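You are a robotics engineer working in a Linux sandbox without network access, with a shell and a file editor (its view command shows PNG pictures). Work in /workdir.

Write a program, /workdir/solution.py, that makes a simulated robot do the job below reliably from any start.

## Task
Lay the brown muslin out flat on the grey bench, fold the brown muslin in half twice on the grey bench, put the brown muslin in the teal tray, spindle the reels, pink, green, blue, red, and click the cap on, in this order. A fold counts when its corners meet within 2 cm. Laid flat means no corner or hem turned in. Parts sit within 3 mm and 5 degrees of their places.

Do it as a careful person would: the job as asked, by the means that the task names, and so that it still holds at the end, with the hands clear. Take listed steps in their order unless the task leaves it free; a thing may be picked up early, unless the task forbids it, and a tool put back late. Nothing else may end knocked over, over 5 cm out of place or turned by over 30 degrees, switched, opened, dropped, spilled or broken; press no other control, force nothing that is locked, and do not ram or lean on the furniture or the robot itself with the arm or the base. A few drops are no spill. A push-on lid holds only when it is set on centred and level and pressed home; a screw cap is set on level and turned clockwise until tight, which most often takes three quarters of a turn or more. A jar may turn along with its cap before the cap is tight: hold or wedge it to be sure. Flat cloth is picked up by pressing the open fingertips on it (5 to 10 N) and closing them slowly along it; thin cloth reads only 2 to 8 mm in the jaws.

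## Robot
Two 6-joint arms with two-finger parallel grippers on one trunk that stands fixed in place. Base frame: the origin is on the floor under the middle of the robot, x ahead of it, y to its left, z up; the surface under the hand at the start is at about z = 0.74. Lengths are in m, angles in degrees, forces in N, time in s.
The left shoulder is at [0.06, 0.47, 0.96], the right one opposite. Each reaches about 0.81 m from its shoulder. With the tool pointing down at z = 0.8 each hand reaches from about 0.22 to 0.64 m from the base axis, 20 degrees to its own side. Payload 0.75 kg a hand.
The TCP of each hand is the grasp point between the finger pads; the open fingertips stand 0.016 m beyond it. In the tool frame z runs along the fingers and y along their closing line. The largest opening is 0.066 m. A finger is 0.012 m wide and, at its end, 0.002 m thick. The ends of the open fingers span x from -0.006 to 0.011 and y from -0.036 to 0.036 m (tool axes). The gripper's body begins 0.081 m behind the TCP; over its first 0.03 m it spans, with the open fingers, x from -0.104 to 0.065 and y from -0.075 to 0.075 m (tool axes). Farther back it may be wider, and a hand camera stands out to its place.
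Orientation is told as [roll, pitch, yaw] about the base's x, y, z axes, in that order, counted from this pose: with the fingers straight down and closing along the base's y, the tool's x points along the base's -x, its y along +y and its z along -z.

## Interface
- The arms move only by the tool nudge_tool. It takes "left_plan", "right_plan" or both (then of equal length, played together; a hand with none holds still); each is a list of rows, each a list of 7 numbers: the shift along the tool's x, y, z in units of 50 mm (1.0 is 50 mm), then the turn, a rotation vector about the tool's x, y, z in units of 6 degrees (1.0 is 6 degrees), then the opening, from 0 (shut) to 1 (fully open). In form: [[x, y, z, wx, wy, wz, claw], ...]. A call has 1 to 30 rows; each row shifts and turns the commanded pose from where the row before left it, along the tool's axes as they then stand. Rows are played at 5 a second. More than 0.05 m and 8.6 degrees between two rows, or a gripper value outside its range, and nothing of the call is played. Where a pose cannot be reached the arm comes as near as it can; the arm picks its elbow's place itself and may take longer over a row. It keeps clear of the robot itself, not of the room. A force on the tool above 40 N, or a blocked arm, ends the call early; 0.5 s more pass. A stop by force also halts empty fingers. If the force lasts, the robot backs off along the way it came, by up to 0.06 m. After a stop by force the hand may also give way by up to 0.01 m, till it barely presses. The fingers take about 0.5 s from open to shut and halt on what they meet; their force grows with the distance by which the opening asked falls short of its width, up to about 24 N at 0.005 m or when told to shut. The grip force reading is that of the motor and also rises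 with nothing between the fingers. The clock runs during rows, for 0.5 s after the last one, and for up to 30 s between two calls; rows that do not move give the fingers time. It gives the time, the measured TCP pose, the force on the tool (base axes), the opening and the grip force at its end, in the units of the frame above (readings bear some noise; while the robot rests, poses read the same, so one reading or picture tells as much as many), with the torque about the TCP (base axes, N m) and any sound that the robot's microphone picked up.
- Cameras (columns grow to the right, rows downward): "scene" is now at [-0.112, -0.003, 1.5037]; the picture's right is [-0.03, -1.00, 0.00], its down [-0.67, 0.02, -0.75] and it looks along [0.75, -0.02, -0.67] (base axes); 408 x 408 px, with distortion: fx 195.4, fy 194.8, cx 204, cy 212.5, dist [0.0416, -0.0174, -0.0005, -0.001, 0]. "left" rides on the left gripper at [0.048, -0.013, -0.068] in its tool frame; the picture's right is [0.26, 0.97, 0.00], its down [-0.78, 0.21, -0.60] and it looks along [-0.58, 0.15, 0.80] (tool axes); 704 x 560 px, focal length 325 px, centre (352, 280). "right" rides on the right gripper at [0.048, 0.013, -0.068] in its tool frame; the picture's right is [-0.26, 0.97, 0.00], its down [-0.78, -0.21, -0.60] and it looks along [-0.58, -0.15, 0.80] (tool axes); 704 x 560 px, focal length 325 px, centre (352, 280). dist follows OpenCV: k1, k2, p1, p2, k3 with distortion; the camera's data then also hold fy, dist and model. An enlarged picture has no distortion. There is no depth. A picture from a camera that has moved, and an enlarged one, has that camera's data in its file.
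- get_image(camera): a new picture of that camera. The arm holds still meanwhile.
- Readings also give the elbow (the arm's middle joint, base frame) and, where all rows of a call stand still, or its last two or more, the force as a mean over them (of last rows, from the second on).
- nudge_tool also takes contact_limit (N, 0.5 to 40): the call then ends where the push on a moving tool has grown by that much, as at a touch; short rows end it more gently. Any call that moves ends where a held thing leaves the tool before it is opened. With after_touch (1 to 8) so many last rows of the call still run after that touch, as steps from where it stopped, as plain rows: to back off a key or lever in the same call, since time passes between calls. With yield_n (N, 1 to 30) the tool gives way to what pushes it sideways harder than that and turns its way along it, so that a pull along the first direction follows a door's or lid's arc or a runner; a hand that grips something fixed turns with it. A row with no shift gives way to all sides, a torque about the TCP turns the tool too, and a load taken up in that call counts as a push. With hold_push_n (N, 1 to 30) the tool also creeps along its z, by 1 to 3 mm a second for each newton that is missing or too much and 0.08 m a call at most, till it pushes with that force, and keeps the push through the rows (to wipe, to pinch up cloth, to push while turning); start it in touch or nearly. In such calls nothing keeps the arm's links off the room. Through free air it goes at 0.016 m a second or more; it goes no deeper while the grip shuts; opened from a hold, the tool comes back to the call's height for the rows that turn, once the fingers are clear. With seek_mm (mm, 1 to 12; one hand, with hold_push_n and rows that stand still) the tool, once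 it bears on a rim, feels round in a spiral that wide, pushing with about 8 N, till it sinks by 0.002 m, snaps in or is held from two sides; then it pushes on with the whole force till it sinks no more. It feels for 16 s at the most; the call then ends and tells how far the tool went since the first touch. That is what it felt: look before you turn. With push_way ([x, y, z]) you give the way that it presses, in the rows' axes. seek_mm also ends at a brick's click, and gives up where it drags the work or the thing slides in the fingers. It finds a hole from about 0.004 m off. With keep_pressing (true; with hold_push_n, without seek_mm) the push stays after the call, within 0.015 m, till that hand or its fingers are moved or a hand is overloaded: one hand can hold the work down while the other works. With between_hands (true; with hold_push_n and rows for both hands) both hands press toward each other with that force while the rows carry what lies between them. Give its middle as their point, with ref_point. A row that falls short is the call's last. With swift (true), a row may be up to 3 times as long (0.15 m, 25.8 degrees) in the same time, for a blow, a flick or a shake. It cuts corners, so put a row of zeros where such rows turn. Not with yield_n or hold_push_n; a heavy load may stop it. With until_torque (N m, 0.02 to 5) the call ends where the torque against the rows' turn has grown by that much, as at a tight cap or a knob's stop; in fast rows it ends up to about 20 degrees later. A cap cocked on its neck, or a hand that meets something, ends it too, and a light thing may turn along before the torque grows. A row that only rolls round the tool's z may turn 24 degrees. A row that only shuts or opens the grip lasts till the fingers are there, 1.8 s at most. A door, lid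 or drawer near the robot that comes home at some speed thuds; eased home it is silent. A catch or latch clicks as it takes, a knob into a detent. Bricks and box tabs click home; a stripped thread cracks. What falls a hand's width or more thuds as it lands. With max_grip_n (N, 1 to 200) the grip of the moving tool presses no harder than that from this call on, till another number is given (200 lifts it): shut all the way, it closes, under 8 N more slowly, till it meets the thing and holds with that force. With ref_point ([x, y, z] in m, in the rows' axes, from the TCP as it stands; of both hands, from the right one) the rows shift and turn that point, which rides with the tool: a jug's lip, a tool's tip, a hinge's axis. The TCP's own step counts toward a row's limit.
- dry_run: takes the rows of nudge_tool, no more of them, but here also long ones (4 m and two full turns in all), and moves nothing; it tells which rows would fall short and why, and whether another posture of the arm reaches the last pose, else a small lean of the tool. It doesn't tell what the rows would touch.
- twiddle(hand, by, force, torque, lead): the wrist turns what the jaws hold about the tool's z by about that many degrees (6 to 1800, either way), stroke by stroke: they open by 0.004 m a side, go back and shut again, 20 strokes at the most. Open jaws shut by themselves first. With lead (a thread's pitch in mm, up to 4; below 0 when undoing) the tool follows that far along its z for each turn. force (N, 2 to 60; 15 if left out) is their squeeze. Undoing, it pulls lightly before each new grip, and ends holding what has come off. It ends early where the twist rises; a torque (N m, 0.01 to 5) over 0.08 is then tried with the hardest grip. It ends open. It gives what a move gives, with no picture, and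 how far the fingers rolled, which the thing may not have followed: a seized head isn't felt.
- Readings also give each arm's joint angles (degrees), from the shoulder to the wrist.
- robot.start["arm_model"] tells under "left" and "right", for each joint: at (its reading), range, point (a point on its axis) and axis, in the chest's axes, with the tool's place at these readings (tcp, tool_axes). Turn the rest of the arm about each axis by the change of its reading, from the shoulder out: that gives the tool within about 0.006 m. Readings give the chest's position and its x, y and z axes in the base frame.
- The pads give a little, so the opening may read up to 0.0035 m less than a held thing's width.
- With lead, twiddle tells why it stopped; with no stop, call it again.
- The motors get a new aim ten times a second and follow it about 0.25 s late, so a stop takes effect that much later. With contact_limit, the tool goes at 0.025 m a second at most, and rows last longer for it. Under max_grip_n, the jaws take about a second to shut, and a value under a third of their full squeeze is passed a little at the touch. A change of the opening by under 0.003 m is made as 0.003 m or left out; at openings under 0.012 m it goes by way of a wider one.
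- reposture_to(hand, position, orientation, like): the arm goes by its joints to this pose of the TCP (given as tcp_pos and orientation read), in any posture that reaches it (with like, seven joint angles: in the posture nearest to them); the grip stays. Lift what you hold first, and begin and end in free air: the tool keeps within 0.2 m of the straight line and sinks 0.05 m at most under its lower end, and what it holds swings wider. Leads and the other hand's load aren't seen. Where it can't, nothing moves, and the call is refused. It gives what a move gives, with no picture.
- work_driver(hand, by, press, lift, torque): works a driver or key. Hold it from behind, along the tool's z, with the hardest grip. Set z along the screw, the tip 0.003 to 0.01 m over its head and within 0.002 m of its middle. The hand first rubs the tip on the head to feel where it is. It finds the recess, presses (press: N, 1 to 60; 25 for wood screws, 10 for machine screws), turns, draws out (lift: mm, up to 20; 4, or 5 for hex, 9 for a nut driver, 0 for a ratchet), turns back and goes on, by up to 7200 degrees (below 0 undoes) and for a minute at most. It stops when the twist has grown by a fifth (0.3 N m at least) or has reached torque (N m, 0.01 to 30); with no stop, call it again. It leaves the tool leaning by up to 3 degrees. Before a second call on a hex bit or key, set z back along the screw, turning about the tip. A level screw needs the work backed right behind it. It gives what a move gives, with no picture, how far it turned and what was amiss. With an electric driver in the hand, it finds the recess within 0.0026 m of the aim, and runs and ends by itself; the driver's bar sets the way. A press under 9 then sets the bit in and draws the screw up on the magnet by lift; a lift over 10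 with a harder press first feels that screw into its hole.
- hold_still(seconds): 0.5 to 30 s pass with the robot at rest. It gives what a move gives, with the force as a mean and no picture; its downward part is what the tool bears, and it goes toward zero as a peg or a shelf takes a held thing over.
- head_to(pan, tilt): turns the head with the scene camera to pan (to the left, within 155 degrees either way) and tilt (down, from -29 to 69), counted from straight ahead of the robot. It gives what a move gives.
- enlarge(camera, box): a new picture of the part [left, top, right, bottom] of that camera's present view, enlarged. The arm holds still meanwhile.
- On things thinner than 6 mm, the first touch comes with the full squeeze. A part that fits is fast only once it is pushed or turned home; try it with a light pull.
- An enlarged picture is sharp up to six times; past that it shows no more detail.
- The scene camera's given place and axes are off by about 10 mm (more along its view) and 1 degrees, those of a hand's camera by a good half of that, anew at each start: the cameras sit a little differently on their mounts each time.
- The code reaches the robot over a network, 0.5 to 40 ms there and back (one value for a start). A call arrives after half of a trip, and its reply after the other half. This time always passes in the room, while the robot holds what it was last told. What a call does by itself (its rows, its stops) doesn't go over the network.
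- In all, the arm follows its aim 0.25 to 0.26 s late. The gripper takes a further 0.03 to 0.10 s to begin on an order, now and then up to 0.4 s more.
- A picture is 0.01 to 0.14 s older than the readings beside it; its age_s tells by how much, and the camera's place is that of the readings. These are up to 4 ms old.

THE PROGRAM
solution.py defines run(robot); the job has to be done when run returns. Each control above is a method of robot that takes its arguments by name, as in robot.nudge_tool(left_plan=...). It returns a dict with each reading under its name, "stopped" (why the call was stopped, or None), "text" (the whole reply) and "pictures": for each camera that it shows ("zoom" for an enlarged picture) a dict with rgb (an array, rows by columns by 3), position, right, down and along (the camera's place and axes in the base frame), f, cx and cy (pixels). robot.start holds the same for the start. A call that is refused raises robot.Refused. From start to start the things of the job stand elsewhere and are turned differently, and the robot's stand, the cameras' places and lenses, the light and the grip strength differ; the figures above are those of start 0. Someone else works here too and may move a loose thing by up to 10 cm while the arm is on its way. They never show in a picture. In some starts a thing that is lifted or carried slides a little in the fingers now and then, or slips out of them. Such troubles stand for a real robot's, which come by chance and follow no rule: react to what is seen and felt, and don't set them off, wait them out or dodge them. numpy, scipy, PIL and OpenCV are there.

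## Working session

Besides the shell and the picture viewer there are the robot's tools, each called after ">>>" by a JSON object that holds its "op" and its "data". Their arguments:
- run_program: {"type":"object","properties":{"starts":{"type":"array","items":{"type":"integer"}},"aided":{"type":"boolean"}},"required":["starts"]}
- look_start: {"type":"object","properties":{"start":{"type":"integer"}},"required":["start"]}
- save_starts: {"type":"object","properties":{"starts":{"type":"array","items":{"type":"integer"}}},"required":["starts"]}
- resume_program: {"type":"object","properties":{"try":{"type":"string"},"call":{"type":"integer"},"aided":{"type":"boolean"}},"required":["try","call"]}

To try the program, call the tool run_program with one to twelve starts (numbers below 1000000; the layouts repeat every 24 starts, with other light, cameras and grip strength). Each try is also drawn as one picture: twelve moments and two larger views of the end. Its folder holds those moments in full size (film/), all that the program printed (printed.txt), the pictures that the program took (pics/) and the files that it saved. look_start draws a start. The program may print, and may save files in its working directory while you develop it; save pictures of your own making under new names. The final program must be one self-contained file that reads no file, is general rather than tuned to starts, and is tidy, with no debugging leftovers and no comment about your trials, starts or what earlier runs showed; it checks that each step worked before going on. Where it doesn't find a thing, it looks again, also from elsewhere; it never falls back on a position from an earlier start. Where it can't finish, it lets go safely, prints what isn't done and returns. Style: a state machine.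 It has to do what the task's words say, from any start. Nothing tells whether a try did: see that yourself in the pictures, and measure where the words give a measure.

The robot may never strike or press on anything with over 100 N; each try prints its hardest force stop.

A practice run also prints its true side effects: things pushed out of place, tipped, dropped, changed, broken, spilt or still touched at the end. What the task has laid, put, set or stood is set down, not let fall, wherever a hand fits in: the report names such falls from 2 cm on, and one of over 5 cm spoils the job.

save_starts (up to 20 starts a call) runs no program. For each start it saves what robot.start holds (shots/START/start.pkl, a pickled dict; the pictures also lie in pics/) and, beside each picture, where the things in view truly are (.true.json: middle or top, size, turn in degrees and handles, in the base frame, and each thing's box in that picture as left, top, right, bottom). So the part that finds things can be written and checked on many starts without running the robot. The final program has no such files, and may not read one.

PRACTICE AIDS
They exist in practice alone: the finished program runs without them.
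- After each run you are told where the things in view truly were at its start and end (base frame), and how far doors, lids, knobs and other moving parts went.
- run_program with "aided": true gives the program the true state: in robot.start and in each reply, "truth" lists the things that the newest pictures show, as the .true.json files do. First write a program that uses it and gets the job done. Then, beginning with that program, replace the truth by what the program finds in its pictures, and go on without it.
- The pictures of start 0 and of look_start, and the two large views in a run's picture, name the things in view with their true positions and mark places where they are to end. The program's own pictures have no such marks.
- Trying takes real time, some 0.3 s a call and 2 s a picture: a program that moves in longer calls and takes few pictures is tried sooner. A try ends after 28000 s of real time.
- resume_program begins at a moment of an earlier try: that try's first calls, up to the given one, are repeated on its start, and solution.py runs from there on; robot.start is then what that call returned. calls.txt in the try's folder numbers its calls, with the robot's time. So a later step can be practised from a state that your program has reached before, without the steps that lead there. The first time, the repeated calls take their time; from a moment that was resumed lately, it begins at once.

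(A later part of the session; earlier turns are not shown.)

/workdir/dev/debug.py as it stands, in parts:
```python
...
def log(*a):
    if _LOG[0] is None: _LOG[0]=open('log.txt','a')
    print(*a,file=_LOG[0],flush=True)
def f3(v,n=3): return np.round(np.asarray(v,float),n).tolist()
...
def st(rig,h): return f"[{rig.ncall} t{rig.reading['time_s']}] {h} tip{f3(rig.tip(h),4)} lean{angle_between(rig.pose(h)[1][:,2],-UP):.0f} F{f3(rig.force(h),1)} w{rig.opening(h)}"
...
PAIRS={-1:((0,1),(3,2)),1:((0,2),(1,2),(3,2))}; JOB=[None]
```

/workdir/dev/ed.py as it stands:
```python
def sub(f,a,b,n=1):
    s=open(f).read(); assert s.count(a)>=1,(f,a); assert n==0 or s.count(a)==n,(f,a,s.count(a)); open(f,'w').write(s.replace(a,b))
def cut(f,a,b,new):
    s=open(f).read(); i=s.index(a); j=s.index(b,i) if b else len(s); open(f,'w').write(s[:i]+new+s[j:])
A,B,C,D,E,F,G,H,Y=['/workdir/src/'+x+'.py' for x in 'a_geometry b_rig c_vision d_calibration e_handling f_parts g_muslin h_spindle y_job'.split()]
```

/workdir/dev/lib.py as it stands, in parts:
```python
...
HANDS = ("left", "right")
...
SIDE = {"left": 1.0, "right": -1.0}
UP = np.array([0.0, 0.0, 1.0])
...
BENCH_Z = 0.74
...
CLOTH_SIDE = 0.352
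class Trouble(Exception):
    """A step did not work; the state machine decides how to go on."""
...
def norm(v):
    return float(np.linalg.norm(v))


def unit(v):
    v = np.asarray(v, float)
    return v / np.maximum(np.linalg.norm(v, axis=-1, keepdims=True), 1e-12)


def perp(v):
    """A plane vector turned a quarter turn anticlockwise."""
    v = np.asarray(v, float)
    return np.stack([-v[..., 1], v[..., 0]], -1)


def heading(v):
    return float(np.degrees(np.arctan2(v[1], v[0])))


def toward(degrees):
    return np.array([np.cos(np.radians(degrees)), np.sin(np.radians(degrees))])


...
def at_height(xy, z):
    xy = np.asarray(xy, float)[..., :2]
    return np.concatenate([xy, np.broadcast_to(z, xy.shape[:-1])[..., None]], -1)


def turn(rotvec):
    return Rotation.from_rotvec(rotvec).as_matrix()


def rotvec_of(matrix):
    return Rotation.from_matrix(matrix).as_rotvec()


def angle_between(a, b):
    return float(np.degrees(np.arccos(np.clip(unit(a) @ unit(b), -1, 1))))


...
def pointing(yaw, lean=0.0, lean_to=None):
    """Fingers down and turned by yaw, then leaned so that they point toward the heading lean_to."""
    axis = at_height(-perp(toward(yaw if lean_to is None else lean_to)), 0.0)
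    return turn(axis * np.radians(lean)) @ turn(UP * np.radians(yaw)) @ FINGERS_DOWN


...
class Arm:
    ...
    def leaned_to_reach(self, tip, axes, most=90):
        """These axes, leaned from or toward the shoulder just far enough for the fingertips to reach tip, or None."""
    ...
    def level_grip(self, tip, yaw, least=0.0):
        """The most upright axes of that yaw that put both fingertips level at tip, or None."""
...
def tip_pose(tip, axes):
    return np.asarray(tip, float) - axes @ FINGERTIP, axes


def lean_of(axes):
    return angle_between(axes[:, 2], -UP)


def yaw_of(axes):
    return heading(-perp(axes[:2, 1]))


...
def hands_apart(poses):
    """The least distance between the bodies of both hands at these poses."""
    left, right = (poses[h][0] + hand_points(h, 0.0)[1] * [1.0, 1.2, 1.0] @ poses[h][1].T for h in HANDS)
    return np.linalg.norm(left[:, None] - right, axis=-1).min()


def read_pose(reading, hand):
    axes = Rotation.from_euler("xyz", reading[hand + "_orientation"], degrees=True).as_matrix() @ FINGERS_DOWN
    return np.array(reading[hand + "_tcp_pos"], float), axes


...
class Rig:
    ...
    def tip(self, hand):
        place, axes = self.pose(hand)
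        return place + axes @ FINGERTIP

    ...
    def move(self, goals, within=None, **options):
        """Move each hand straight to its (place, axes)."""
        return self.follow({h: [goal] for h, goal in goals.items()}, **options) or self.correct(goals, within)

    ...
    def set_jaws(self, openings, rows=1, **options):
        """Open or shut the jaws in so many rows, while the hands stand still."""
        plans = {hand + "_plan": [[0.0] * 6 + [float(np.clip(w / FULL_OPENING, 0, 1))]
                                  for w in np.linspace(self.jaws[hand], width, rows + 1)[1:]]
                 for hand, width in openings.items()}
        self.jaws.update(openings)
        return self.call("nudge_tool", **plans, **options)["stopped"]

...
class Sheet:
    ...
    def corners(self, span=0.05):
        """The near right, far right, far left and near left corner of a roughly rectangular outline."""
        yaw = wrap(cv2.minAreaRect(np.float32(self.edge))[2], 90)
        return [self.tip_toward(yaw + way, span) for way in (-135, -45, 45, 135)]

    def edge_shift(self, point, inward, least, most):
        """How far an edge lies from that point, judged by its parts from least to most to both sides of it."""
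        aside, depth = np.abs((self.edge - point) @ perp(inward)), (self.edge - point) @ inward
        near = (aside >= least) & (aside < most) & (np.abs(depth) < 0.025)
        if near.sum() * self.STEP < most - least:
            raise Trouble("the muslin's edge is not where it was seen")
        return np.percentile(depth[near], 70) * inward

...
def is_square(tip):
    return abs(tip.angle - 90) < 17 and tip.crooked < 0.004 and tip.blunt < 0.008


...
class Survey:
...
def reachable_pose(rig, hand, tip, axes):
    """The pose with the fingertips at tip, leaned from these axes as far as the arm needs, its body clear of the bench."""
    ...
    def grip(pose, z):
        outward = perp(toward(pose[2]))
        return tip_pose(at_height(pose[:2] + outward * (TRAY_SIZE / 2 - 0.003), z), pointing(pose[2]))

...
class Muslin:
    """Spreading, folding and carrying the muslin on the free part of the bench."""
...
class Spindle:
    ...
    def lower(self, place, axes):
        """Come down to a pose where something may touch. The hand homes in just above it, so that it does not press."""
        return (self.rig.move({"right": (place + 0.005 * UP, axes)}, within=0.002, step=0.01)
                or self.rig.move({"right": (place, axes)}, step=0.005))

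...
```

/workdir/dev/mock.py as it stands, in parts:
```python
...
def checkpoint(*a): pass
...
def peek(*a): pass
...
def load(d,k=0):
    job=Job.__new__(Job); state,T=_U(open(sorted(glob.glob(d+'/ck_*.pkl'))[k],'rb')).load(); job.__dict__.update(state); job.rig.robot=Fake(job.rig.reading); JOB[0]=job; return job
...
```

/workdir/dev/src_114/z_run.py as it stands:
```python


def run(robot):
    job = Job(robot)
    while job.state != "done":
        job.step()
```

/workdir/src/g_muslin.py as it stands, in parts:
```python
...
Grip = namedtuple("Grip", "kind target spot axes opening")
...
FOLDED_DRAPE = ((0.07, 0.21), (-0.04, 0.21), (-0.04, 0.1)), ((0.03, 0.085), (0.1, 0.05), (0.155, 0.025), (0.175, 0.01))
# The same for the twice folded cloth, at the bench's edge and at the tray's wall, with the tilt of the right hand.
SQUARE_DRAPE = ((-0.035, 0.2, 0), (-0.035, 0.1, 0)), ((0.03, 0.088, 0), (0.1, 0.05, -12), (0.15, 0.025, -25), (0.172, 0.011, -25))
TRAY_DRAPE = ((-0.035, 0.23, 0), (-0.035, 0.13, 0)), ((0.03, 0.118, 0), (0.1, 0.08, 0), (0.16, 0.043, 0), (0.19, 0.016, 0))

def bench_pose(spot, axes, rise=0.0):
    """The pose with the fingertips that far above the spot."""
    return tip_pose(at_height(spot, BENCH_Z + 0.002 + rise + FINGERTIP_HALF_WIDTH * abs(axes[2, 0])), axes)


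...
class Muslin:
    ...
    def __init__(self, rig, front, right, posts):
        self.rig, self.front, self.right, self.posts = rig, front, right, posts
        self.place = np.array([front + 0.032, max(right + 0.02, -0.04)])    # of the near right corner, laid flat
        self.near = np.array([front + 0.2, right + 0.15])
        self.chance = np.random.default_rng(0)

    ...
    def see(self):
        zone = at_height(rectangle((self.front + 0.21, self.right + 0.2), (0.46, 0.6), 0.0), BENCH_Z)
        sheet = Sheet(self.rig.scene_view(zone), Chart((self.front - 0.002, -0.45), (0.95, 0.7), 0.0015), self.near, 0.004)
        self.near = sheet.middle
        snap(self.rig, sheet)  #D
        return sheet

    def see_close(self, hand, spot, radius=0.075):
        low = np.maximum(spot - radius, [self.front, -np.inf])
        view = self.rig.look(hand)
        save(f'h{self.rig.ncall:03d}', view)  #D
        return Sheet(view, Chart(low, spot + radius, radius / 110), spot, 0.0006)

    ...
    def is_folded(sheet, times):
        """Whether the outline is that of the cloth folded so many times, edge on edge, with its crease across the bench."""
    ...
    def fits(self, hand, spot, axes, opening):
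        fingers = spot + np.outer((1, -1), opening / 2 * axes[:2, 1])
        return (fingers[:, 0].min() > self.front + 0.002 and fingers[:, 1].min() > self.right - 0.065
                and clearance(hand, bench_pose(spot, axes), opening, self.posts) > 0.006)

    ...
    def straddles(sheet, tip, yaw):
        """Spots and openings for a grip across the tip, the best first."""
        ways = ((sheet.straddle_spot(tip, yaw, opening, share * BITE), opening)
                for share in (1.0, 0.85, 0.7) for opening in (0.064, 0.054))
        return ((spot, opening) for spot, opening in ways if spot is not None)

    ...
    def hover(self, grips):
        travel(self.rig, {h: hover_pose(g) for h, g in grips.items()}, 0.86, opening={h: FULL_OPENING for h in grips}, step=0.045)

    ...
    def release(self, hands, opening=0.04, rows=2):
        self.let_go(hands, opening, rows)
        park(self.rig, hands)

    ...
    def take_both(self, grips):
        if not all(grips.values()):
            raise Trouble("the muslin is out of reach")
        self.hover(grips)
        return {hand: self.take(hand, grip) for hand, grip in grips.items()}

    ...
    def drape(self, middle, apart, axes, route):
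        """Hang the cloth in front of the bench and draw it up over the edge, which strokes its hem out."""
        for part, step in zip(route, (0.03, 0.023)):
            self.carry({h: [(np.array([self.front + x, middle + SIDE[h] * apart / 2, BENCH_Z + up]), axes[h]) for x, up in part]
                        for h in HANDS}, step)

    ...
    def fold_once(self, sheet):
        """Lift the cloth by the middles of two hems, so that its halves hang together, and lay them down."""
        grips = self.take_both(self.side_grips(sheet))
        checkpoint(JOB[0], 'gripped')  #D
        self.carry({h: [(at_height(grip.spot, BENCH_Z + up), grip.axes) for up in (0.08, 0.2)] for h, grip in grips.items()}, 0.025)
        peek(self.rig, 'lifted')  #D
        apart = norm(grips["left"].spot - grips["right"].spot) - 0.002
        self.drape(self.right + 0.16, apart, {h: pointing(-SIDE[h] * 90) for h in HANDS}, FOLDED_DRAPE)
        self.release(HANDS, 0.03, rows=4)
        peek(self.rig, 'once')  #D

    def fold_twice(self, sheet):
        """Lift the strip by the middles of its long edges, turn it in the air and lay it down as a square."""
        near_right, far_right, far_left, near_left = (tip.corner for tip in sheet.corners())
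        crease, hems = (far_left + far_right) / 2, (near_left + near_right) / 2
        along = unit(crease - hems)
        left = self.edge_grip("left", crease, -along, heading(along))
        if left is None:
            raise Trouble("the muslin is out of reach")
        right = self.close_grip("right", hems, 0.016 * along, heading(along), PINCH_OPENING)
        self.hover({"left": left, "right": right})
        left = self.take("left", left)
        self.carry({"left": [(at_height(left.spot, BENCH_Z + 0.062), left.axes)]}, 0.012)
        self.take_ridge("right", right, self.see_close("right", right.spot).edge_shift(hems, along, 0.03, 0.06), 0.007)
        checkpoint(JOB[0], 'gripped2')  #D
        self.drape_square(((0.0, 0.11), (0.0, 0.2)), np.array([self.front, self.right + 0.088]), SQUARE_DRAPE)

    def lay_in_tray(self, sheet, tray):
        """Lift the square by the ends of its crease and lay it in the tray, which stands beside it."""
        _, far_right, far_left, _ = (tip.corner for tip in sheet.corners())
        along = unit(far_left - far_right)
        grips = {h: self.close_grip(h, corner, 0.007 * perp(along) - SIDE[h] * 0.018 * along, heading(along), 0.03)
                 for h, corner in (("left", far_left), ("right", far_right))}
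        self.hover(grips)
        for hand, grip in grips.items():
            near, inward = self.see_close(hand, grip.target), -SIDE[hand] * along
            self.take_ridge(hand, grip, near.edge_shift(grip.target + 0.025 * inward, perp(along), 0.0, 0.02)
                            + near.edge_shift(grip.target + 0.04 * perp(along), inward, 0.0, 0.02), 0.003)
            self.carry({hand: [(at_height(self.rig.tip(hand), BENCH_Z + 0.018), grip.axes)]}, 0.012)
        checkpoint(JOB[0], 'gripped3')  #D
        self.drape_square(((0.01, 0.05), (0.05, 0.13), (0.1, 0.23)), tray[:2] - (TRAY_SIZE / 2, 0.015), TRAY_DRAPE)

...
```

```bash
cd /workdir; sed -n 238,262p src/g_muslin.py; cat dev/debug.py dev/run0.py dev/t43.py dev/t44.py dev/mock.py; cat /tmp/m2.py
```

```text
            if gain + last < 0.02:
                return norm(apart) - 0.004

    def let_go(self, hands, opening=0.04, rows=2):
        """Open the hands where they are and lift them off."""
        rig = self.rig
        rig.set_jaws({h: opening for h in hands}, rows)
        rig.follow({h: [reachable_pose(rig, h, rig.tip(h) + 0.05 * UP, rig.pose(h)[1])] for h in hands}, step=0.02)

    def release(self, hands, opening=0.04, rows=2):
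        self.let_go(hands, opening, rows)
        park(self.rig, hands)

    def put_down(self):
        """Lower whatever the hands still hold of the cloth onto the free part of the bench, and let go."""
        rig = self.rig
        holding = [h for h in HANDS if self.holds(h)]
        if holding:
            inward = np.mean([np.clip(rig.tip(h)[:2], self.place + 0.08, self.place + (0.16, 0.2)) - rig.tip(h)[:2]
                              for h in holding], 0) * (len(holding) == 1 or np.array([1, 0]))
            rig.follow({h: [reachable_pose(rig, h, at_height(rig.tip(h)[:2] + inward, z), pointing(yaw_of(rig.pose(h)[1])))
                            for z in (rig.tip(h)[2], BENCH_Z + 0.04)] for h in holding})
            self.release(holding)

    # -- spreading
import time, pickle, traceback, os
_LOG=[None]
def log(*a):
    if _LOG[0] is None: _LOG[0]=open('log.txt','a')
    print(*a,file=_LOG[0],flush=True)
def f3(v,n=3): return np.round(np.asarray(v,float),n).tolist()
TRUTH={}
_call=Rig.call
def _logged(self,control,**k):
    r=_call(self,control,**k); self.ncall=getattr(self,'ncall',0)+1
    for t in r.get('truth') or []: TRUTH[t['name']]=t
    if r.get('stopped'): log('   STOP',self.ncall,r['stopped'][:150])
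    return r
Rig.call=_logged
def st(rig,h): return f"[{rig.ncall} t{rig.reading['time_s']}] {h} tip{f3(rig.tip(h),4)} lean{angle_between(rig.pose(h)[1][:,2],-UP):.0f} F{f3(rig.force(h),1)} w{rig.opening(h)}"
import glob as _glob, copy as _copy
def checkpoint(job,name):
    rig=job.rig; robot=rig.robot; rig.robot=None; rig.reading.pop('pictures',None)
    f=open(f'ck_{rig.ncall:04d}_{name}.pkl','wb'); _P(f).dump((dict(job.__dict__),TRUTH)); f.close(); rig.robot=robot
    open('ck.txt','a').write(f"{rig.ncall} {name} {rig.reading['time_s']} {' '.join(map(str,list(rig.reading['left_tcp_pos'])+list(rig.reading['right_tcp_pos'])))}\n")
    log('== checkpoint',rig.ncall,name,rig.reading['time_s'])
class _P(pickle.Pickler):
    def persistent_id(self,o):
        return o.__name__ if isinstance(o,type) and globals().get(o.__name__) is o and o.__module__==Trouble.__module__ else None
    def reducer_override(self,o):
        t=type(o)
        if isinstance(o,Exception): return str,(str(o),)
        if t.__module__==Trouble.__module__ and globals().get(t.__name__) is t and not isinstance(o,(type,tuple)):
            import copyreg; return copyreg._reconstructor,(t,object,None),o.__dict__
        return NotImplemented
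class _U(pickle.Unpickler):
    def persistent_load(self,n): return globals()[n]
def restore(job,robot):
    JOB[0]=job
    s=robot.start
    if s['time_s']<1: return None
    key=np.r_[s['time_s']*0.01,s['left_tcp_pos'],s['right_tcp_pos']]; c=[]
    for f in _glob.glob('/workdir/runs/*_start'+os.getcwd().split('start')[-1].split('_')[0]+'*/ck.txt'):
        for l in open(f):
            w=l.split(); c.append((round(norm(np.array(w[2:],float)*np.r_[0.01,np.ones(6)]-key),4),-int(f.split('/')[-2][:3]),f[:-6]+f'ck_{int(w[0]):04d}_{w[1]}.pkl',w[1]))
    d,_,f,name=min(c); log('restore',f,d)
    state,T=_U(open(f,'rb')).load(); job.__dict__.update(state); TRUTH.update(T); job.rig.robot=robot
    if d>0.003:
        rig=job.rig; rig.reading.update({k:v for k,v in s.items() if k!='pictures'})
        for h in HANDS: rig.aim[h]=read_pose(s,h); rig.jaws[h]=rig.opening(h) if rig.opening(h)>0.012 else 0.0
        rig.lead={h:np.zeros(6) for h in HANDS}; rig.ncall=500
    return name
def save(name,view):
    cv2.imwrite(name+'.png',view.rgb[...,::-1]); pickle.dump((view.__dict__,dict(TRUTH)),open(name+'.pkl','wb'))
def gauge(job,p):
    job=getattr(job,'rig',job)
    B=np.array(TRUTH['small project board']['centre']); p=np.asarray(p,float)
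    return (p-B)@turn(UP*np.radians(wrap(job.board[2],180))).T+np.r_[job.board[:2],B[2]]
def tcorners(job): return gauge(job,TRUTH['brown muslin']['own_corners'])
_play=Rig.play
def _checked(self,paths,**k):
    for h,p in paths.items():
        sp=[self.arms[h].spare(a,b) for a,b,_ in p]
        if min(sp)<-1: log('   REACH',h,f3(min(sp),1),f3(p[int(np.argmin(sp))][0]))
    return _play(self,paths,**k)
Rig.play=_checked

def snap(rig,sh):
    name=f's{rig.ncall:03d}'; save(name,sh.view)
    m=TRUTH.get('brown muslin')
    log(name,'share',f3(sh.share,2),*[f"({t.corner[0]:.3f},{t.corner[1]:.3f} a{t.angle:.0f} c{t.crooked*1000:.1f} b{t.blunt*1000:.1f})" for t in sh.corners()])
    if m: log('     true',f3(tcorners(rig)),'open',m['lies_open'],'top',m['top_z'])

def peek(rig,tag,pairs=((0,1),(3,2))):
    if not TRUTH: return
    rig.call('get_image',camera='scene'); c=tcorners(rig)
    log('  ',tag,*[f3((c[a]-c[b])*1000,0) for a,b in pairs],'low',*[f3(c[b][:2]) for a,b in pairs],'top',TRUTH['brown muslin']['top_z'])

PAIRS={-1:((0,1),(3,2)),1:((0,2),(1,2),(3,2))}; JOB=[None]
def run(robot):
    job=Job.__new__(Job)
    if not restore(job,robot): job.__init__(robot)
    t0=job.rig.reading['time_s']
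    while job.state!='done' and not STOP(job,job.rig.reading['time_s']-t0):
        try: job.step()
        except Exception: log(traceback.format_exc()); return
        checkpoint(job,job.state)
START=int(os.getcwd().split('start')[-1].split('_')[0]) if 'start' in os.getcwd() else 0
def STOP(job,t):
    if START>=24 and job.state=='move_tray_aside': job.state='find_spindle'
    return t>640 or (START<24 and job.state=="find_spindle")
def STOP(job,t): return job.state!='fold_twice'
def _pop():
    L=open('/workdir/dev/queue.txt').read().splitlines(); open('/workdir/dev/queue.txt','w').write('\n'.join(L[1:])); return eval('dict('+L[0]+')')
def fold2(self, sheet):
    V=dict(opening=0.042,inset=0.012,lift=((0,0.062),),rise=0.007,bite=0.016,press=6.0); V.update(_pop()); print(V)
    global PINCH_PRESS; PINCH_PRESS=V['press']
    near_right, far_right, far_left, near_left = (tip.corner for tip in sheet.corners())
    crease, hems = (far_left + far_right) / 2, (near_left + near_right) / 2
    along = unit(crease - hems)
    left = self.edge_grip("left", crease, -along, heading(along))
    left = left._replace(spot=crease-V['inset']*along, opening=V['opening'])
    right = self.close_grip("right", hems, V['bite'] * along, heading(along), PINCH_OPENING)
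    self.hover({"left": left, "right": right})
    def pk(tag):
        self.rig.call('get_image',camera='scene'); c=tcorners(self.rig); print(tag,f3((c[0]-c[1])*1000,0),f3((c[3]-c[2])*1000,0),'|',f3((c[0]-c[2])*1000,0),f3((c[1]-c[2])*1000,0),f3(c[1][:2]),f3(c[2][:2]))
    pk('before')
    left = self.take("left", left); pk('pinched')
    self.carry({"left": [(at_height(left.spot+b*along, BENCH_Z + u), left.axes) for b,u in V['lift']]}, 0.012); pk('raised')
    shift=self.see_close("right", right.spot).edge_shift(hems+V.get('exp',0)*along, along, 0.03, 0.06)+V.get('exp',0)*along; print('shift',f3(shift))
    self.take_ridge("right", right, shift, V['rise']); pk('ridge')
    self.drape_square(((0.0, 0.11), (0.0, 0.2)), np.array([self.front, self.right + 0.095]), SQUARE_DRAPE); pk('laid')
    print(*[l[:130] for l in open('log.txt') if 'lifted' in l or 'ridge' in l or 'shut' in l],sep=''); self.see()
Muslin.fold_twice=fold2
# kinematic stand-in for smoke tests: python dev/mock.py after a debug build
import os,sys,glob
os.makedirs('/tmp/mock_start0',exist_ok=True); os.chdir('/tmp/mock_start0')
exec(open('/workdir/solution.py').read())
_LOG[0]=sys.stdout
def save(*a): pass
def checkpoint(*a): pass
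def snap(*a): pass
def peek(*a): pass
class Fake:
    class Refused(Exception): pass
    def __init__(s,reading): s.r=dict(reading); s.width={'left':0.002,'right':0.002}
    def nudge_tool(s,left_plan=None,right_plan=None,**k):
        for h,plan in (('left',left_plan),('right',right_plan)):
            if plan is None: continue
            p,a=read_pose(s.r,h)
            for row in plan:
                row=np.array(row); assert norm(row[:3])<=1.0001 and norm(row[3:6])*6<=8.6 and 0<=row[6]<=1,row
                p=p+a@row[:3]*0.05; a=a@turn(np.radians(row[3:6]*6)); s.r['time_s']=round(s.r['time_s']+0.2,1)
            s.r[h+'_tcp_pos']=p; s.r[h+'_orientation']=Rotation.from_matrix(a@FINGERS_DOWN.T).as_euler('xyz',degrees=True); s.r[h+'_opening']=max(row[6]*0.066,s.width[h])
        s.r['stopped']=None; s.r['text']=''; return dict(s.r)
def load(d,k=0):
    job=Job.__new__(Job); state,T=_U(open(sorted(glob.glob(d+'/ck_*.pkl'))[k],'rb')).load(); job.__dict__.update(state); job.rig.robot=Fake(job.rig.reading); JOB[0]=job; return job
def view(f):
    D,T=pickle.load(open(f,'rb')); v=View.__new__(View); v.__dict__=D; return v
exec(open('/workdir/dev/mock.py').read())
job=load('/workdir/runs/115_start14'); m=job.muslin; rig=job.rig; A=rig.arms
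def sp(h,x,y,up,tilt):
    a=tilted(pointing(90,CLOSE_LEAN*(h=='right')),tilt); t=np.array([x,y,BENCH_Z+up]); l=A[h].leaned_to_reach(t,a)
    return '  --' if l is None else '%4d'%round(angle_between(l[:,2],a[:,2]))
for tilt in (0,15,28):
  print('tilt',tilt)
  for ym in (-0.01,0.015,0.04,0.07):
    print(ym,*[sp('right',x,ym-0.076,0.012,tilt)+sp('left',x,ym+0.076,0.012,tilt)+' |' for x in (0.26,0.29,0.32,0.35,0.38)])
print('far')
for up in (0.15,0.2):
  for ym in (-0.01,0.015,0.04,0.07):
    print(up,ym,*[sp('right',x,ym-0.076,up,0)+sp('left',x,ym+0.076,up,0)+' |' for x in (0.5,0.53,0.56,0.59,0.62)])
print('tray')
for ym in (0.2,0.23,0.26,0.29,0.32):
    print(ym,*[sp('right',0.215+x,ym-0.076,up,0)+sp('left',0.215+x,ym+0.076,up,0)+' |' for x,up in ((-0.035,0.23),(-0.035,0.13),(0.1,0.08),(0.19,0.016))])
```

```bash
cd /workdir; grep -l dry_run dev/*.py | head; grep -h -A6 dry_run dev/t*.py | head -40; ls shots | head -30; python - <<'E'
import json,glob,numpy as np
for s in range(24):
    f=glob.glob(f'shots/{s}/pics/*scene*.true.json')
    if not f: continue
    T={t['name']:t for t in json.load(open(f[0]))} if isinstance(json.load(open(f[0])),list) else None
    if T is None: print(json.load(open(f[0])).keys()); break
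    b=T['small project board']['centre']; right=b[1]+0.17
    out=[]
    for n,t in T.items():
        if any(k in n for k in ('reel','cap','spindle')):
            c=t.get('centre') or t.get('top'); out.append((n[:8],round(c[0]-b[0],3),round(c[1]-right,3)))
    print(s,np.round(b,3),sorted(out,key=lambda o:-o[2])[:2],[o for o in out if 'spin' in o[0]])
E
```

```text
0
1
10
11
12
13
14
15
16
17
18
19
2
20
21
22
23
3
4
5
6
7
8
9
dict_keys(['time_s', 'things'])
```

```bash
cd /workdir; python - <<'E'
import json,glob,numpy as np
for s in range(24):
    f=glob.glob(f'shots/{s}/pics/*scene*.true.json')
    T={t['name']:t for t in json.load(open(f[0]))['things']}
    b=T['small project board']['centre']; right=b[1]+0.17
    out=[]
    for n,t in T.items():
        if any(k in n for k in ('reel','cap','spindle')):
            c=t.get('centre') or t.get('top'); out.append((n[:8],round(c[0]-b[0],3),round(c[1]-right,3)))
    print(s,np.round(b,3),sorted(out,key=lambda o:-o[2])[:2],[o for o in out if 'spin' in o[0]])
print(T['small project board'])
E
grep -n "def posts" -A8 src/h_spindle.py; cat build.py dev/ed.py
```

```text
0 [ 0.47  -0.27   0.744] [('green la', -0.111, -0.055), ('blue lac', -0.01, -0.122)] []
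1 [ 0.47  -0.27   0.744] [('wooden e', 0.049, -0.063), ('green la', -0.116, -0.095)] []
2 [ 0.42  -0.22   0.744] [('green la', -0.133, -0.063), ('reel spi', 0.09, -0.145)] []
3 [ 0.42  -0.22   0.744] [('blue lac', -0.031, -0.061), ('green la', -0.119, -0.139)] []
4 [ 0.47  -0.27   0.744] [('blue lac', -0.017, -0.106), ('green la', -0.159, -0.129)] []
5 [ 0.42  -0.22   0.744] [('green la', -0.127, -0.059), ('wooden e', 0.011, -0.062)] []
6 [ 0.47  -0.27   0.744] [('green la', -0.12, -0.057), ('blue lac', -0.001, -0.085)] []
7 [ 0.47  -0.27   0.744] [('green la', -0.142, -0.055), ('wooden e', -0.021, -0.058)] []
8 [ 0.42  -0.22   0.744] [('green la', -0.104, -0.06), ('blue lac', -0.018, -0.132)] []
9 [ 0.42  -0.22   0.744] [('blue lac', -0.01, -0.07), ('green la', -0.132, -0.119)] []
10 [ 0.47  -0.27   0.744] [('blue lac', -0.008, -0.065), ('wooden e', -0.065, -0.093)] []
11 [ 0.47  -0.27   0.744] [('blue lac', -0.038, -0.104), ('green la', -0.135, -0.131)] []
12 [ 0.42  -0.22   0.744] [('wooden e', -0.05, -0.04), ('pink lac', -0.125, -0.055)] []
13 [ 0.47  -0.27   0.744] [('blue lac', -0.041, -0.07), ('green la', -0.146, -0.12)] []
14 [ 0.47  -0.27   0.744] [('green la', -0.159, -0.059), ('wooden e', 0.0, -0.083)] []
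15 [ 0.47  -0.27   0.744] [('wooden e', 0.026, -0.06), ('red lace', -0.162, -0.112)] []
16 [ 0.42  -0.22   0.744] [('blue lac', -0.007, -0.058), ('green la', -0.097, -0.076)] []
17 [ 0.47  -0.27   0.744] [('blue lac', -0.155, -0.055), ('green la', -0.079, -0.069)] []
18 [ 0.42  -0.22   0.744] [('green la', -0.129, -0.115), ('reel spi', 0.09, -0.145)] []
19 [ 0.42  -0.22   0.744] [('green la', -0.103, -0.057), ('blue lac', -0.01, -0.122)] []
20 [ 0.42  -0.22   0.744] [('blue lac', -0.016, -0.062), ('reel spi', 0.09, -0.145)] []
21 [ 0.47  -0.27   0.744] [('green la', 0.022, -0.054), ('blue lac', -0.068, -0.069)] []
22 [ 0.42  -0.22   0.744] [('blue lac', -0.008, -0.069), ('green la', -0.131, -0.085)] []
23 [ 0.42  -0.22   0.744] [('blue lac', -0.027, -0.13), ('green la', -0.136, -0.132)] []
{'name': 'small project board', 'centre': [0.42, -0.22, 0.744], 'size': [0.19, 0.3, 0.009], 'yaw': -90.0, 'tilt': 0, 'foot_top_z': [0.74, 0.749], 'box': [209, 205, 257, 254]}
45:    def posts(self, but=None):
46-        posts = [(*self.tip[:2], ROD_RADIUS, self.tip[2]), (*self.tip[:2], SPINDLE_FOOT_RADIUS, self.seat(0))]
47-        posts += [(*self.tip[:2], PARTS[name].radius, self.seat(k + 1)) for k, name in enumerate(self.threaded)]
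48-        return posts + [(*place[:2], PARTS[name].radius + 0.002, place[2] + PARTS[name].height / 2 + 0.004)
49-                        for name, place in self.places.items() if name != but]
50-
51-    def floor(self, points):
52-        """The height of the board or the bench under the points."""
53-        local = (np.asarray(points)[..., :2] - self.board[:2]) @ np.array([toward(self.board[2]), perp(toward(self.board[2]))]).T
import glob,sys
code=''.join(open(f).read() for f in sorted(glob.glob('/workdir/src/[a-y]_*.py')))
clean=''.join(l for l in code.splitlines(True) if not l.rstrip().endswith('#D'))
open('/workdir/dev/lib.py','w').write(clean)
if len(sys.argv)>1:
    code+='\n\n'+open('/workdir/dev/debug.py').read()+'\n\n'+open('/workdir/dev/run0.py').read()+''.join(open(f).read() for f in sys.argv[1:])
else:
    code=clean+open('/workdir/src/z_run.py').read()
open('/workdir/solution.py','w').write(code)
def sub(f,a,b,n=1):
    s=open(f).read(); assert s.count(a)>=1,(f,a); assert n==0 or s.count(a)==n,(f,a,s.count(a)); open(f,'w').write(s.replace(a,b))
def cut(f,a,b,new):
    s=open(f).read(); i=s.index(a); j=s.index(b,i) if b else len(s); open(f,'w').write(s[:i]+new+s[j:])
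A,B,C,D,E,F,G,H,Y=['/workdir/src/'+x+'.py' for x in 'a_geometry b_rig c_vision d_calibration e_handling f_parts g_muslin h_spindle y_job'.split()]
```

```bash
cd /workdir; cat > dev/t45.py <<'E'
def STOP(job,t): return job.state!='fold_twice'
def probe(self, sheet):
    rig=self.rig
    def rows(h,tip,axes):
        p,a=read_pose(rig.reading,h); out=[]
        goal=tip_pose(tip,axes); mid=(np.array([0.36,SIDE[h]*0.2,1.0]),pointing(0))
        for q,b in (mid,goal):
            out.append([float(x) for x in (*(a.T@(q-p)/0.05),*(np.degrees(rotvec_of(a.T@b))/6),0.0 if h=='left' else 1.0)]); p,a=q,b
        return out
    first=True
    for ly,ll,lt in ((45,0,45),(45,20,45),(45,35,45),(20,20,20),(20,35,20),(0,25,0),(20,35,-45),(45,35,-45),(0,40,-30)):
        res=[]
        for ry in (90,110,135,-45):
            lo,hi=0.08,0.26
            for _ in range(5):
                d=(lo+hi)/2
                L=(np.array([0.40-d,-0.02,0.80]),pointing(ly,ll,lt)); R=(np.array([0.40,-0.02,0.79]),pointing(ry))
                L=(L[0]+(0.03,0,0),L[1]); R=(R[0]+(0.03,0,0),R[1])
                r=rig.robot.dry_run(left_plan=rows('left',*L),right_plan=rows('right',*R))
                if first or (ry==135 and _==0): log(d,{k:v for k,v in r.items() if k=='text'}); first=False
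                ok='short' not in r['text'] or 'no row' in r['text'].lower()
                if ok: hi=d
                else: lo=d; why=r['text']
            res.append((ry,round(hi,3),round(hands_apart({'left':tip_pose((0.43-hi,-0.02,0.8),L[1]),'right':tip_pose(*R)}),3)))
        log(ly,ll,lt,res)
    raise Trouble('end')
Muslin.fold_twice=probe
E
python build.py dev/t45.py; grep -rh -i "dry" runs/*/printed.txt runs/*/log.txt 2>/dev/null | head -5; grep -l dry_run runs/*/calls.txt | head -3
```

```text
--- dry real 0.13 []
runs/004_start0/calls.txt
```

>>> {"op": "resume_program", "data": {"try": "115_start12", "call": 312, "aided": true}}

```text
start 12: the program ran to its end; ended at 508 s after 182 calls; force stops 0; side effects: ck tray was pushed out of place; picture: runs/119_start12/film.png
truly, at the start (base frame, m): brown muslin middle [0.494, 0.033, 0.765], its own corners [[0.455, 0.028, 0.743], [0.511, -0.055, 0.751], [0.499, 0.109, 0.772], [0.479, 0.162, 0.741]], 17% lying open; grey bench top [0.63, 0.085, 0.74], turned -90.0 degrees; tray top [0.469, 0.299, 0.745], turned -88.0 degrees; pink lace reel middle [0.295, -0.105, 0.756], turned 167.0 degrees; green lace reel middle [0.37, -0.334, 0.756], turned 179.0 degrees; blue lace reel middle [0.344, -0.193, 0.76], turned -66.0 degrees; red lace reel middle [0.32, -0.268, 0.76], turned -90.0 degrees; wooden end cap middle [0.37, -0.09, 0.749], turned -159.0 degrees; small project board middle [0.42, -0.22, 0.744], turned -90.0 degrees; reel spindle middle [0.51, -0.195, 0.805], turned -90.0 degrees; teal tray middle [0.469, 0.299, 0.755], turned -88.0 degrees
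truly, at the end (base frame, m): brown muslin middle [0.323, 0.105, 0.742], its own corners [[0.24, -0.069, 0.745], [0.247, -0.069, 0.744], [0.243, 0.281, 0.747], [0.244, 0.283, 0.741]], 49% lying open; grey bench top [0.63, 0.085, 0.74], turned -90.0 degrees; tray top [0.367, 0.623, 0.745], turned -90.0 degrees; pink lace reel middle [0.295, -0.105, 0.756], turned 167.0 degrees; green lace reel middle [0.37, -0.334, 0.756], turned 179.0 degrees; blue lace reel middle [0.344, -0.193, 0.76], turned -66.0 degrees; red lace reel middle [0.32, -0.268, 0.76], turned -90.0 degrees; wooden end cap middle [0.37, -0.09, 0.749], turned -159.0 degrees; teal tray middle [0.367, 0.623, 0.755], turned -90.0 degrees; small project board middle [0.42, -0.22, 0.744], turned -90.0 degrees; reel spindle middle [0.51, -0.195, 0.805], turned -90.0 degrees; yellow t-shirt middle [0.593, 0.6, 0.772], its own corners (two of the hem, then the upper outer ends) [[0.514, 0.595, 0.741], [0.586, 0.603, 0.741], [0.642, 0.501, 0.741], [0.538, 0.676, 0.741]], the middle of its top edge [0.677, 0.577, 0.745], 20% lying open
```

```bash
cd /workdir; cut -c1-420 runs/119_start12/log.txt | awk 'NR<8 || /\[\(/' 
```

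```text
restore /workdir/runs/115_start12/ck_0312_fold_twice.pkl 0.0011
s313 share 0.5 (0.237,-0.070 a94 c1.1 b3.1) (0.403,-0.070 a97 c1.4 b3.0) (0.421,0.278 a85 c1.0 b0.0) (0.242,0.281 a96 c0.7 b0.0)
     true [[0.238, -0.07, 0.745], [0.245, -0.07, 0.744], [0.241, 0.28, 0.747], [0.242, 0.282, 0.741]] open 0.49 top 0.755
   folded 1 [-10.0, -3.0, 3.0, -1.0] 1.0
0.17 {'text': 'every row is in reach'}
0.17 {'text': 'every row is in reach'}
45 0 45 [(90, 0.097, np.float64(0.005)), (110, 0.097, np.float64(0.01)), (135, 0.108, np.float64(0.01)), (-45, 0.086, np.float64(0.004))]
45 20 45 [(90, 0.091, np.float64(0.002)), (110, 0.091, np.float64(0.002)), (135, 0.091, np.float64(0.002)), (-45, 0.091, np.float64(0.002))]
45 35 45 [(90, 0.108, np.float64(0.002)), (110, 0.108, np.float64(0.003)), (135, 0.108, np.float64(0.005)), (-45, 0.108, np.float64(0.005))]
20 20 20 [(90, 0.108, np.float64(0.002)), (110, 0.108, np.float64(0.002)), (135, 0.108, np.float64(0.002)), (-45, 0.103, np.float64(0.003))]
20 35 20 [(90, 0.086, np.float64(0.002)), (110, 0.086, np.float64(0.002)), (135, 0.086, np.float64(0.001)), (-45, 0.086, np.float64(0.001))]
0 25 0 [(90, 0.103, np.float64(0.003)), (110, 0.097, np.float64(0.003)), (135, 0.103, np.float64(0.003)), (-45, 0.097, np.float64(0.003))]
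20 35 -45 [(90, 0.086, np.float64(0.002)), (110, 0.086, np.float64(0.005)), (135, 0.086, np.float64(0.002)), (-45, 0.086, np.float64(0.002))]
45 35 -45 [(90, 0.086, np.float64(0.002)), (110, 0.086, np.float64(0.002)), (135, 0.086, np.float64(0.002)), (-45, 0.086, np.float64(0.007))]
0 40 -30 [(90, 0.086, np.float64(0.004)), (110, 0.086, np.float64(0.004)), (135, 0.086, np.float64(0.004)), (-45, 0.086, np.float64(0.004))]
```

```bash
cd /workdir; python - <<'E'
s=open('dev/t45.py').read()
s=s.replace("if first or (ry==135 and _==0): log(d,{k:v for k,v in r.items() if k=='text'}); first=False","if ry==135 and 'every row is in reach' != r['text']: log(round(d,3),r['text'][:300])")
s=s.replace("ok='short' not in r['text'] or 'no row' in r['text'].lower()","ok='every row is in reach' == r['text']")
s=s.replace("((45,0,45),(45,20,45),(45,35,45),(20,20,20),(20,35,20),(0,25,0),(20,35,-45),(45,35,-45),(0,40,-30))","((45,0,45),(45,20,45),(20,20,20),(45,25,-45))")
open('dev/t45.py','w').write(s)
E
python build.py dev/t45.py
```

```text
(no output)
```

>>> {"op": "resume_program", "data": {"try": "115_start12", "call": 312, "aided": true}}

```text
start 12: the program ran to its end; ended at 507 s after 82 calls; force stops 0; side effects: ck tray was pushed out of place; picture: runs/120_start12/film.png
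truly, at the start (base frame, m): brown muslin middle [0.494, 0.033, 0.765], its own corners [[0.455, 0.028, 0.743], [0.511, -0.055, 0.751], [0.499, 0.109, 0.772], [0.479, 0.162, 0.741]], 17% lying open; grey bench top [0.63, 0.085, 0.74], turned -90.0 degrees; tray top [0.469, 0.299, 0.745], turned -88.0 degrees; pink lace reel middle [0.295, -0.105, 0.756], turned 167.0 degrees; green lace reel middle [0.37, -0.334, 0.756], turned 179.0 degrees; blue lace reel middle [0.344, -0.193, 0.76], turned -66.0 degrees; red lace reel middle [0.32, -0.268, 0.76], turned -90.0 degrees; wooden end cap middle [0.37, -0.09, 0.749], turned -159.0 degrees; small project board middle [0.42, -0.22, 0.744], turned -90.0 degrees; reel spindle middle [0.51, -0.195, 0.805], turned -90.0 degrees; teal tray middle [0.469, 0.299, 0.755], turned -88.0 degrees
truly, at the end (base frame, m): brown muslin middle [0.323, 0.105, 0.742], its own corners [[0.24, -0.069, 0.745], [0.247, -0.069, 0.744], [0.243, 0.281, 0.747], [0.244, 0.283, 0.741]], 49% lying open; grey bench top [0.63, 0.085, 0.74], turned -90.0 degrees; tray top [0.367, 0.623, 0.745], turned -90.0 degrees; pink lace reel middle [0.295, -0.105, 0.756], turned 167.0 degrees; green lace reel middle [0.37, -0.334, 0.756], turned 179.0 degrees; blue lace reel middle [0.344, -0.193, 0.76], turned -66.0 degrees; red lace reel middle [0.32, -0.268, 0.76], turned -90.0 degrees; wooden end cap middle [0.37, -0.09, 0.749], turned -159.0 degrees; teal tray middle [0.367, 0.623, 0.755], turned -90.0 degrees; small project board middle [0.42, -0.22, 0.744], turned -90.0 degrees; reel spindle middle [0.51, -0.195, 0.805], turned -90.0 degrees; yellow t-shirt middle [0.593, 0.6, 0.772], its own corners (two of the hem, then the upper outer ends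) [[0.514, 0.595, 0.741], [0.586, 0.603, 0.741], [0.642, 0.501, 0.741], [0.538, 0.676, 0.741]], the middle of its top edge [0.677, 0.577, 0.745], 20% lying open
```

```bash
cd /workdir; cut -c1-420 runs/120_start12/log.txt | tail -n +5
```

```text
0.103 left hand would fall short: row 2 (row 2: the arm would meet the other arm; short by 0.065 m and 10.0 degrees; another posture of the arm reaches the last pose)
right hand would fall short: row 2 (row 2: the arm would meet the other arm; short by 0.064 m and 31.0 degrees; another posture of the arm 
45 0 45 [(90, 0.097, np.float64(0.005)), (110, 0.097, np.float64(0.01)), (135, 0.108, np.float64(0.01)), (-45, 0.086, np.float64(0.004))]
0.086 left hand would fall short: row 2 (row 2: the arm would meet the other arm; short by 0.01 m and 2.0 degrees; another posture of the arm reaches the last pose)
right hand would fall short: row 2 (row 2: the arm would meet the other arm; short by 0.014 m and 7.0 degrees; another posture of the arm rea
45 20 45 [(90, 0.091, np.float64(0.002)), (110, 0.091, np.float64(0.002)), (135, 0.091, np.float64(0.002)), (-45, 0.091, np.float64(0.002))]
0.103 left hand would fall short: row 2 (row 2: the arm would meet the other arm; short by 0.011 m and 1.0 degrees; another posture of the arm reaches the last pose)
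right hand would fall short: row 2 (row 2: the arm would meet the other arm; short by 0.012 m and 6.0 degrees; another posture of the arm re
20 20 20 [(90, 0.108, np.float64(0.002)), (110, 0.108, np.float64(0.002)), (135, 0.108, np.float64(0.002)), (-45, 0.103, np.float64(0.003))]
45 25 -45 [(90, 0.086, np.float64(0.002)), (110, 0.086, np.float64(0.003)), (135, 0.086, np.float64(0.003)), (-45, 0.086, np.float64(0.002))]
TROUBLE fold_twice end
== checkpoint 314 spread 506.6
```

```bash
cd /workdir; cp src/g_muslin.py /tmp/g_muslin_ridge.py; python - <<'E'
exec(open('/workdir/dev/ed.py').read())
cut(G,'    def fold_twice(self, sheet):','    def lay_in_tray(','''    def corner_grip(self, hand, sheet, tip):
        """The grip across a square corner, with the fingers turned toward its inside; it takes all layers."""
        options = [(abs(askew) + lean_of(axes), Grip("across", tip.corner, spot, axes, opening))
                   for askew in range(-30, 31, 10) for yaw in [heading(tip.inward) + askew]
                   for spot, opening in itertools.islice(self.straddles(sheet, tip, yaw), 1)
                   for axes in [self.rig.arms[hand].level_grip(at_height(spot, BENCH_Z), yaw)]
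                   if axes is not None and self.fits(hand, spot, axes, opening)]
        return min(options, key=lambda option: option[0], default=(0, None))[1]

    def fold_twice(self, sheet):
        """Hang the strip up by its right end, draw it up over the bench's edge, and lay that end back on the other."""
        near, far = sheet.corners()[:2]
        grips = self.take_both({"left": self.corner_grip("left", sheet, near), "right": self.corner_grip("right", sheet, far)})
        checkpoint(JOB[0], 'gripped2')  #D
        peek(self.rig, 'gripped')  #D
        span = grips["left"].spot - grips["right"].spot
        start, apart, yaw = grips["right"].spot + span / 2, norm(span) - 0.002, heading(span) % 360
        edge = np.array([self.front, self.square_middle])

        def carry(stations, step, within=None):
            self.carry({h: [(at_height(middle + SIDE[h] * apart / 2 * toward(way), BENCH_Z + up),
                             pointing(yaw_of(grips[h].axes) + way - yaw)) for middle, up, way in stations] for h in HANDS}, step, within)

        carry([(start - ahead * perp(toward(yaw)), up, yaw) for ahead, up in ((0.01, 0.06), (0.04, 0.2), (0.04, 0.37))], 0.028)
        start, end = start - 0.04 * perp(toward(yaw)), edge + (0.04, 0.0)
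        carry([(start + t * (end - start), 0.37, yaw + t * (90 - yaw)) for t in (0.25, 0.5, 0.75, 1.0)], 0.022)
        peek(self.rig, 'turned')  #D
        for _ in range(3):
            for part, step in zip(STRIP_DRAPE, (0.03, 0.023)):
                carry([(edge + (x, 0.0), up, 90) for x, up in part], step)
            right, _, _, left = self.see().corners(0.04)
            log('  free end', f3(norm(left.corner - right.corner)))  #D
            if is_square(left) and is_square(right) and abs(norm(left.corner - right.corner) - CLOTH_SIDE / 2) < 0.012:
                break
            carry([(edge + (0.12, 0.0), 0.37, 90)], 0.035)
        way = heading(left.corner - right.corner)
        inset = turn(UP * np.radians(way - yaw))[:2, :2] @ (grips["left"].spot - grips["left"].target)
        end = left.corner + inset - apart / 2 * toward(way)
        log('  end', f3(end), f3(way, 1), f3(inset), f3(apart))  #D
        carry([(end - x * perp(toward(way)), up, way) for x, up in FOLD_ROUTE], 0.022, 0.002)
        peek(self.rig, 'over', PAIRS[1])  #D
        self.release(HANDS, 0.03, rows=4)
        peek(self.rig, 'laid', PAIRS[1])  #D

''')
sub(G,'''# The same for the twice folded cloth, at the bench's edge and at the tray's wall, with the tilt of the right hand.
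SQUARE_DRAPE = ((-0.035, 0.2, 0), (-0.035, 0.1, 0)), ((0.03, 0.088, 0), (0.1, 0.05, -12), (0.15, 0.025, -25), (0.172, 0.011, -25))
''','''STRIP_DRAPE = ((-0.04, 0.37), (-0.04, 0.2)), ((0.05, 0.18), (0.15, 0.165), (0.23, 0.155), (0.29, 0.15))
# Distance still to go and height of hands that lay one end of the strip on the other.
FOLD_ROUTE = ((0.19, 0.15), (0.155, 0.15), (0.09, 0.11), (0.03, 0.05), (0.0, 0.014))
# The same for the twice folded cloth at the tray's wall, with the tilt of the right hand.
''')
sub(G,'''        self.near = np.array([front + 0.2''','''        self.square_middle = min(right + 0.088, 0.023)                      # y of the twice folded cloth
        self.near = np.array([front + 0.2''')
sub(G,'self.drape(self.right + 0.16, apart,','self.drape(self.place[1] + CLOTH_SIDE / 2, apart,')
E
cat > dev/t46.py <<'E'
def STOP(job,t): return job.state!='fold_twice'
_f2=Muslin.fold_twice
def fold2(self, sheet):
    self.square_middle=0.023
    _, far_right, far_left, _ = (tip.corner for tip in sheet.corners())
    along = unit(far_left - far_right)
    grips={h:Grip('edge',c,c+0.007*perp(along)-SIDE[h]*0.014*along,reachable_pose(self.rig,h,at_height(c,BENCH_Z+0.01),pointing(-SIDE[h]*90))[1],0.03) for h,c in (('left',far_left),('right',far_right))}
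    self.hover(grips)
    for h,g in grips.items():
        near, inward = self.see_close(h, g.target), -SIDE[h] * along
        rig=self.rig; spot=g.spot+near.edge_shift(g.target + 0.025 * inward, perp(along), 0.0, 0.02)+near.edge_shift(g.target + 0.04 * perp(along), inward, 0.0, 0.02)
        rig.move({h: bench_pose(spot, g.axes, 0.025)}, within=0.002, opening={h: 0.03})
        rig.move({h: bench_pose(spot, g.axes, 0.001)}, within=0.0015, step=0.008); rig.set_jaws({h:0.0}); log(st(rig,h))
    apart=norm((self.rig.tip('left')-self.rig.tip('right'))[:2])-0.002
    self.carry({h: [(at_height(grip.spot+(0,0.04), BENCH_Z + up), grip.axes) for up in (0.08, 0.2)] for h, grip in grips.items()}, 0.025)
    self.drape(self.place[1]+CLOTH_SIDE/2, apart, {h: pointing(-SIDE[h] * 90) for h in HANDS}, FOLDED_DRAPE)
    self.release(HANDS, 0.03, rows=4)
    sheet=self.see(); self.is_folded(sheet,1)
    _f2(self,sheet); self.is_folded(self.see(),2)
Muslin.fold_twice=fold2
E
python build.py dev/t46.py
cat > /tmp/m3.py <<'E'
exec(open('/workdir/dev/mock.py').read())
for d in ('115_start14','115_start12'):
  job=load('/workdir/runs/'+d); m=job.muslin; rig=job.rig; A=rig.arms
  m.square_middle=min(m.right+0.088,0.023)
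  print(m.front,m.right,m.place)
  y=m.place[1]+0.012
  for h,x,yaws in (('left',m.front+0.025,(25,35,45,55)),('right',m.front+0.175,(105,115,125,135))):
    print(h,[(yaw,None if a is None else round(lean_of(a))) for yaw in yaws for a in [A[h].level_grip(np.array([x,y,BENCH_Z]),yaw)]])
  def sp(h,t,yaw):
    a=pointing(yaw); l=A[h].leaned_to_reach(t,a)
    return '  --' if l is None else '%4d'%round(angle_between(l[:,2],a[:,2]))
  s=np.array([m.front+0.1,y+0.04]); e=np.array([m.front+0.04,m.square_middle])
  S=[(s,u,180) for u in (0.06,0.2,0.37)]+[(s+t*(e-s),0.37,180-90*t) for t in (.25,.5,.75,1)]+[(np.array([m.front+x,e[1]]),u,90) for x,u in STRIP_DRAPE[0]+STRIP_DRAPE[1]]+[(np.array([m.front+0.035+x,e[1]]),u,90) for x,u in FOLD_ROUTE]
  for mid,u,way in S: print(f3(mid),u,way,*[sp(h,at_height(mid+SIDE[h]*0.075*toward(way),BENCH_Z+u),y0+way-180) for h,y0 in (('left',45),('right',125))])
E
OMP_NUM_THREADS=1 python /tmp/m3.py
```

```text
0.2814760212452531 -0.09976652661706395 [ 0.31347602 -0.04      ]
left [(25, 0), (35, 0), (45, 0), (55, 0)]
right [(105, 3), (115, 6), (125, 6), (135, None)]
[0.381, 0.012] 0.06 180    0    9
[0.381, 0.012] 0.2 180    0   15
[0.381, 0.012] 0.37 180   12   36
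[0.366, 0.006] 0.37 157.5    6   27
[0.351, 0.0] 0.37 135.0    3   18
[0.336, -0.006] 0.37 112.5    3    9
[0.321, -0.012] 0.37 90    3    0
[0.241, -0.012] 0.37 90    0    0
[0.241, -0.012] 0.2 90    0    0
[0.331, -0.012] 0.18 90    0    0
[0.431, -0.012] 0.165 90    0    0
[0.511, -0.012] 0.155 90    9    6
[0.571, -0.012] 0.15 90   21   18
[0.506, -0.012] 0.15 90    9    3
[0.471, -0.012] 0.15 90    3    0
[0.406, -0.012] 0.11 90    0    0
[0.346, -0.012] 0.05 90    0    0
[0.316, -0.012] 0.014 90    0    0
0.22768827794008079 -0.051185547250256785 [ 0.25968828 -0.03118555]
left [(25, 0), (35, 0), (45, 0), (55, 0)]
right [(105, 0), (115, 0), (125, 0), (135, 0)]
[0.328, 0.021] 0.06 180    0    3
[0.328, 0.021] 0.2 180    0   12
[0.328, 0.021] 0.37 180    6   33
[0.313, 0.021] 0.37 157.5    0   24
[0.298, 0.022] 0.37 135.0    0   15
[0.283, 0.022] 0.37 112.5    0    9
[0.268, 0.023] 0.37 90    0    0
[0.188, 0.023] 0.37 90    0    0
[0.188, 0.023] 0.2 90    0    0
[0.278, 0.023] 0.18 90    0    0
[0.378, 0.023] 0.165 90    0    0
[0.458, 0.023] 0.155 90    0    3
[0.518, 0.023] 0.15 90    6   12
[0.453, 0.023] 0.15 90    0    0
[0.418, 0.023] 0.15 90    0    0
[0.353, 0.023] 0.11 90    0    0
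[0.293, 0.023] 0.05 90    0    0
[0.263, 0.023] 0.014 90    0    0
```

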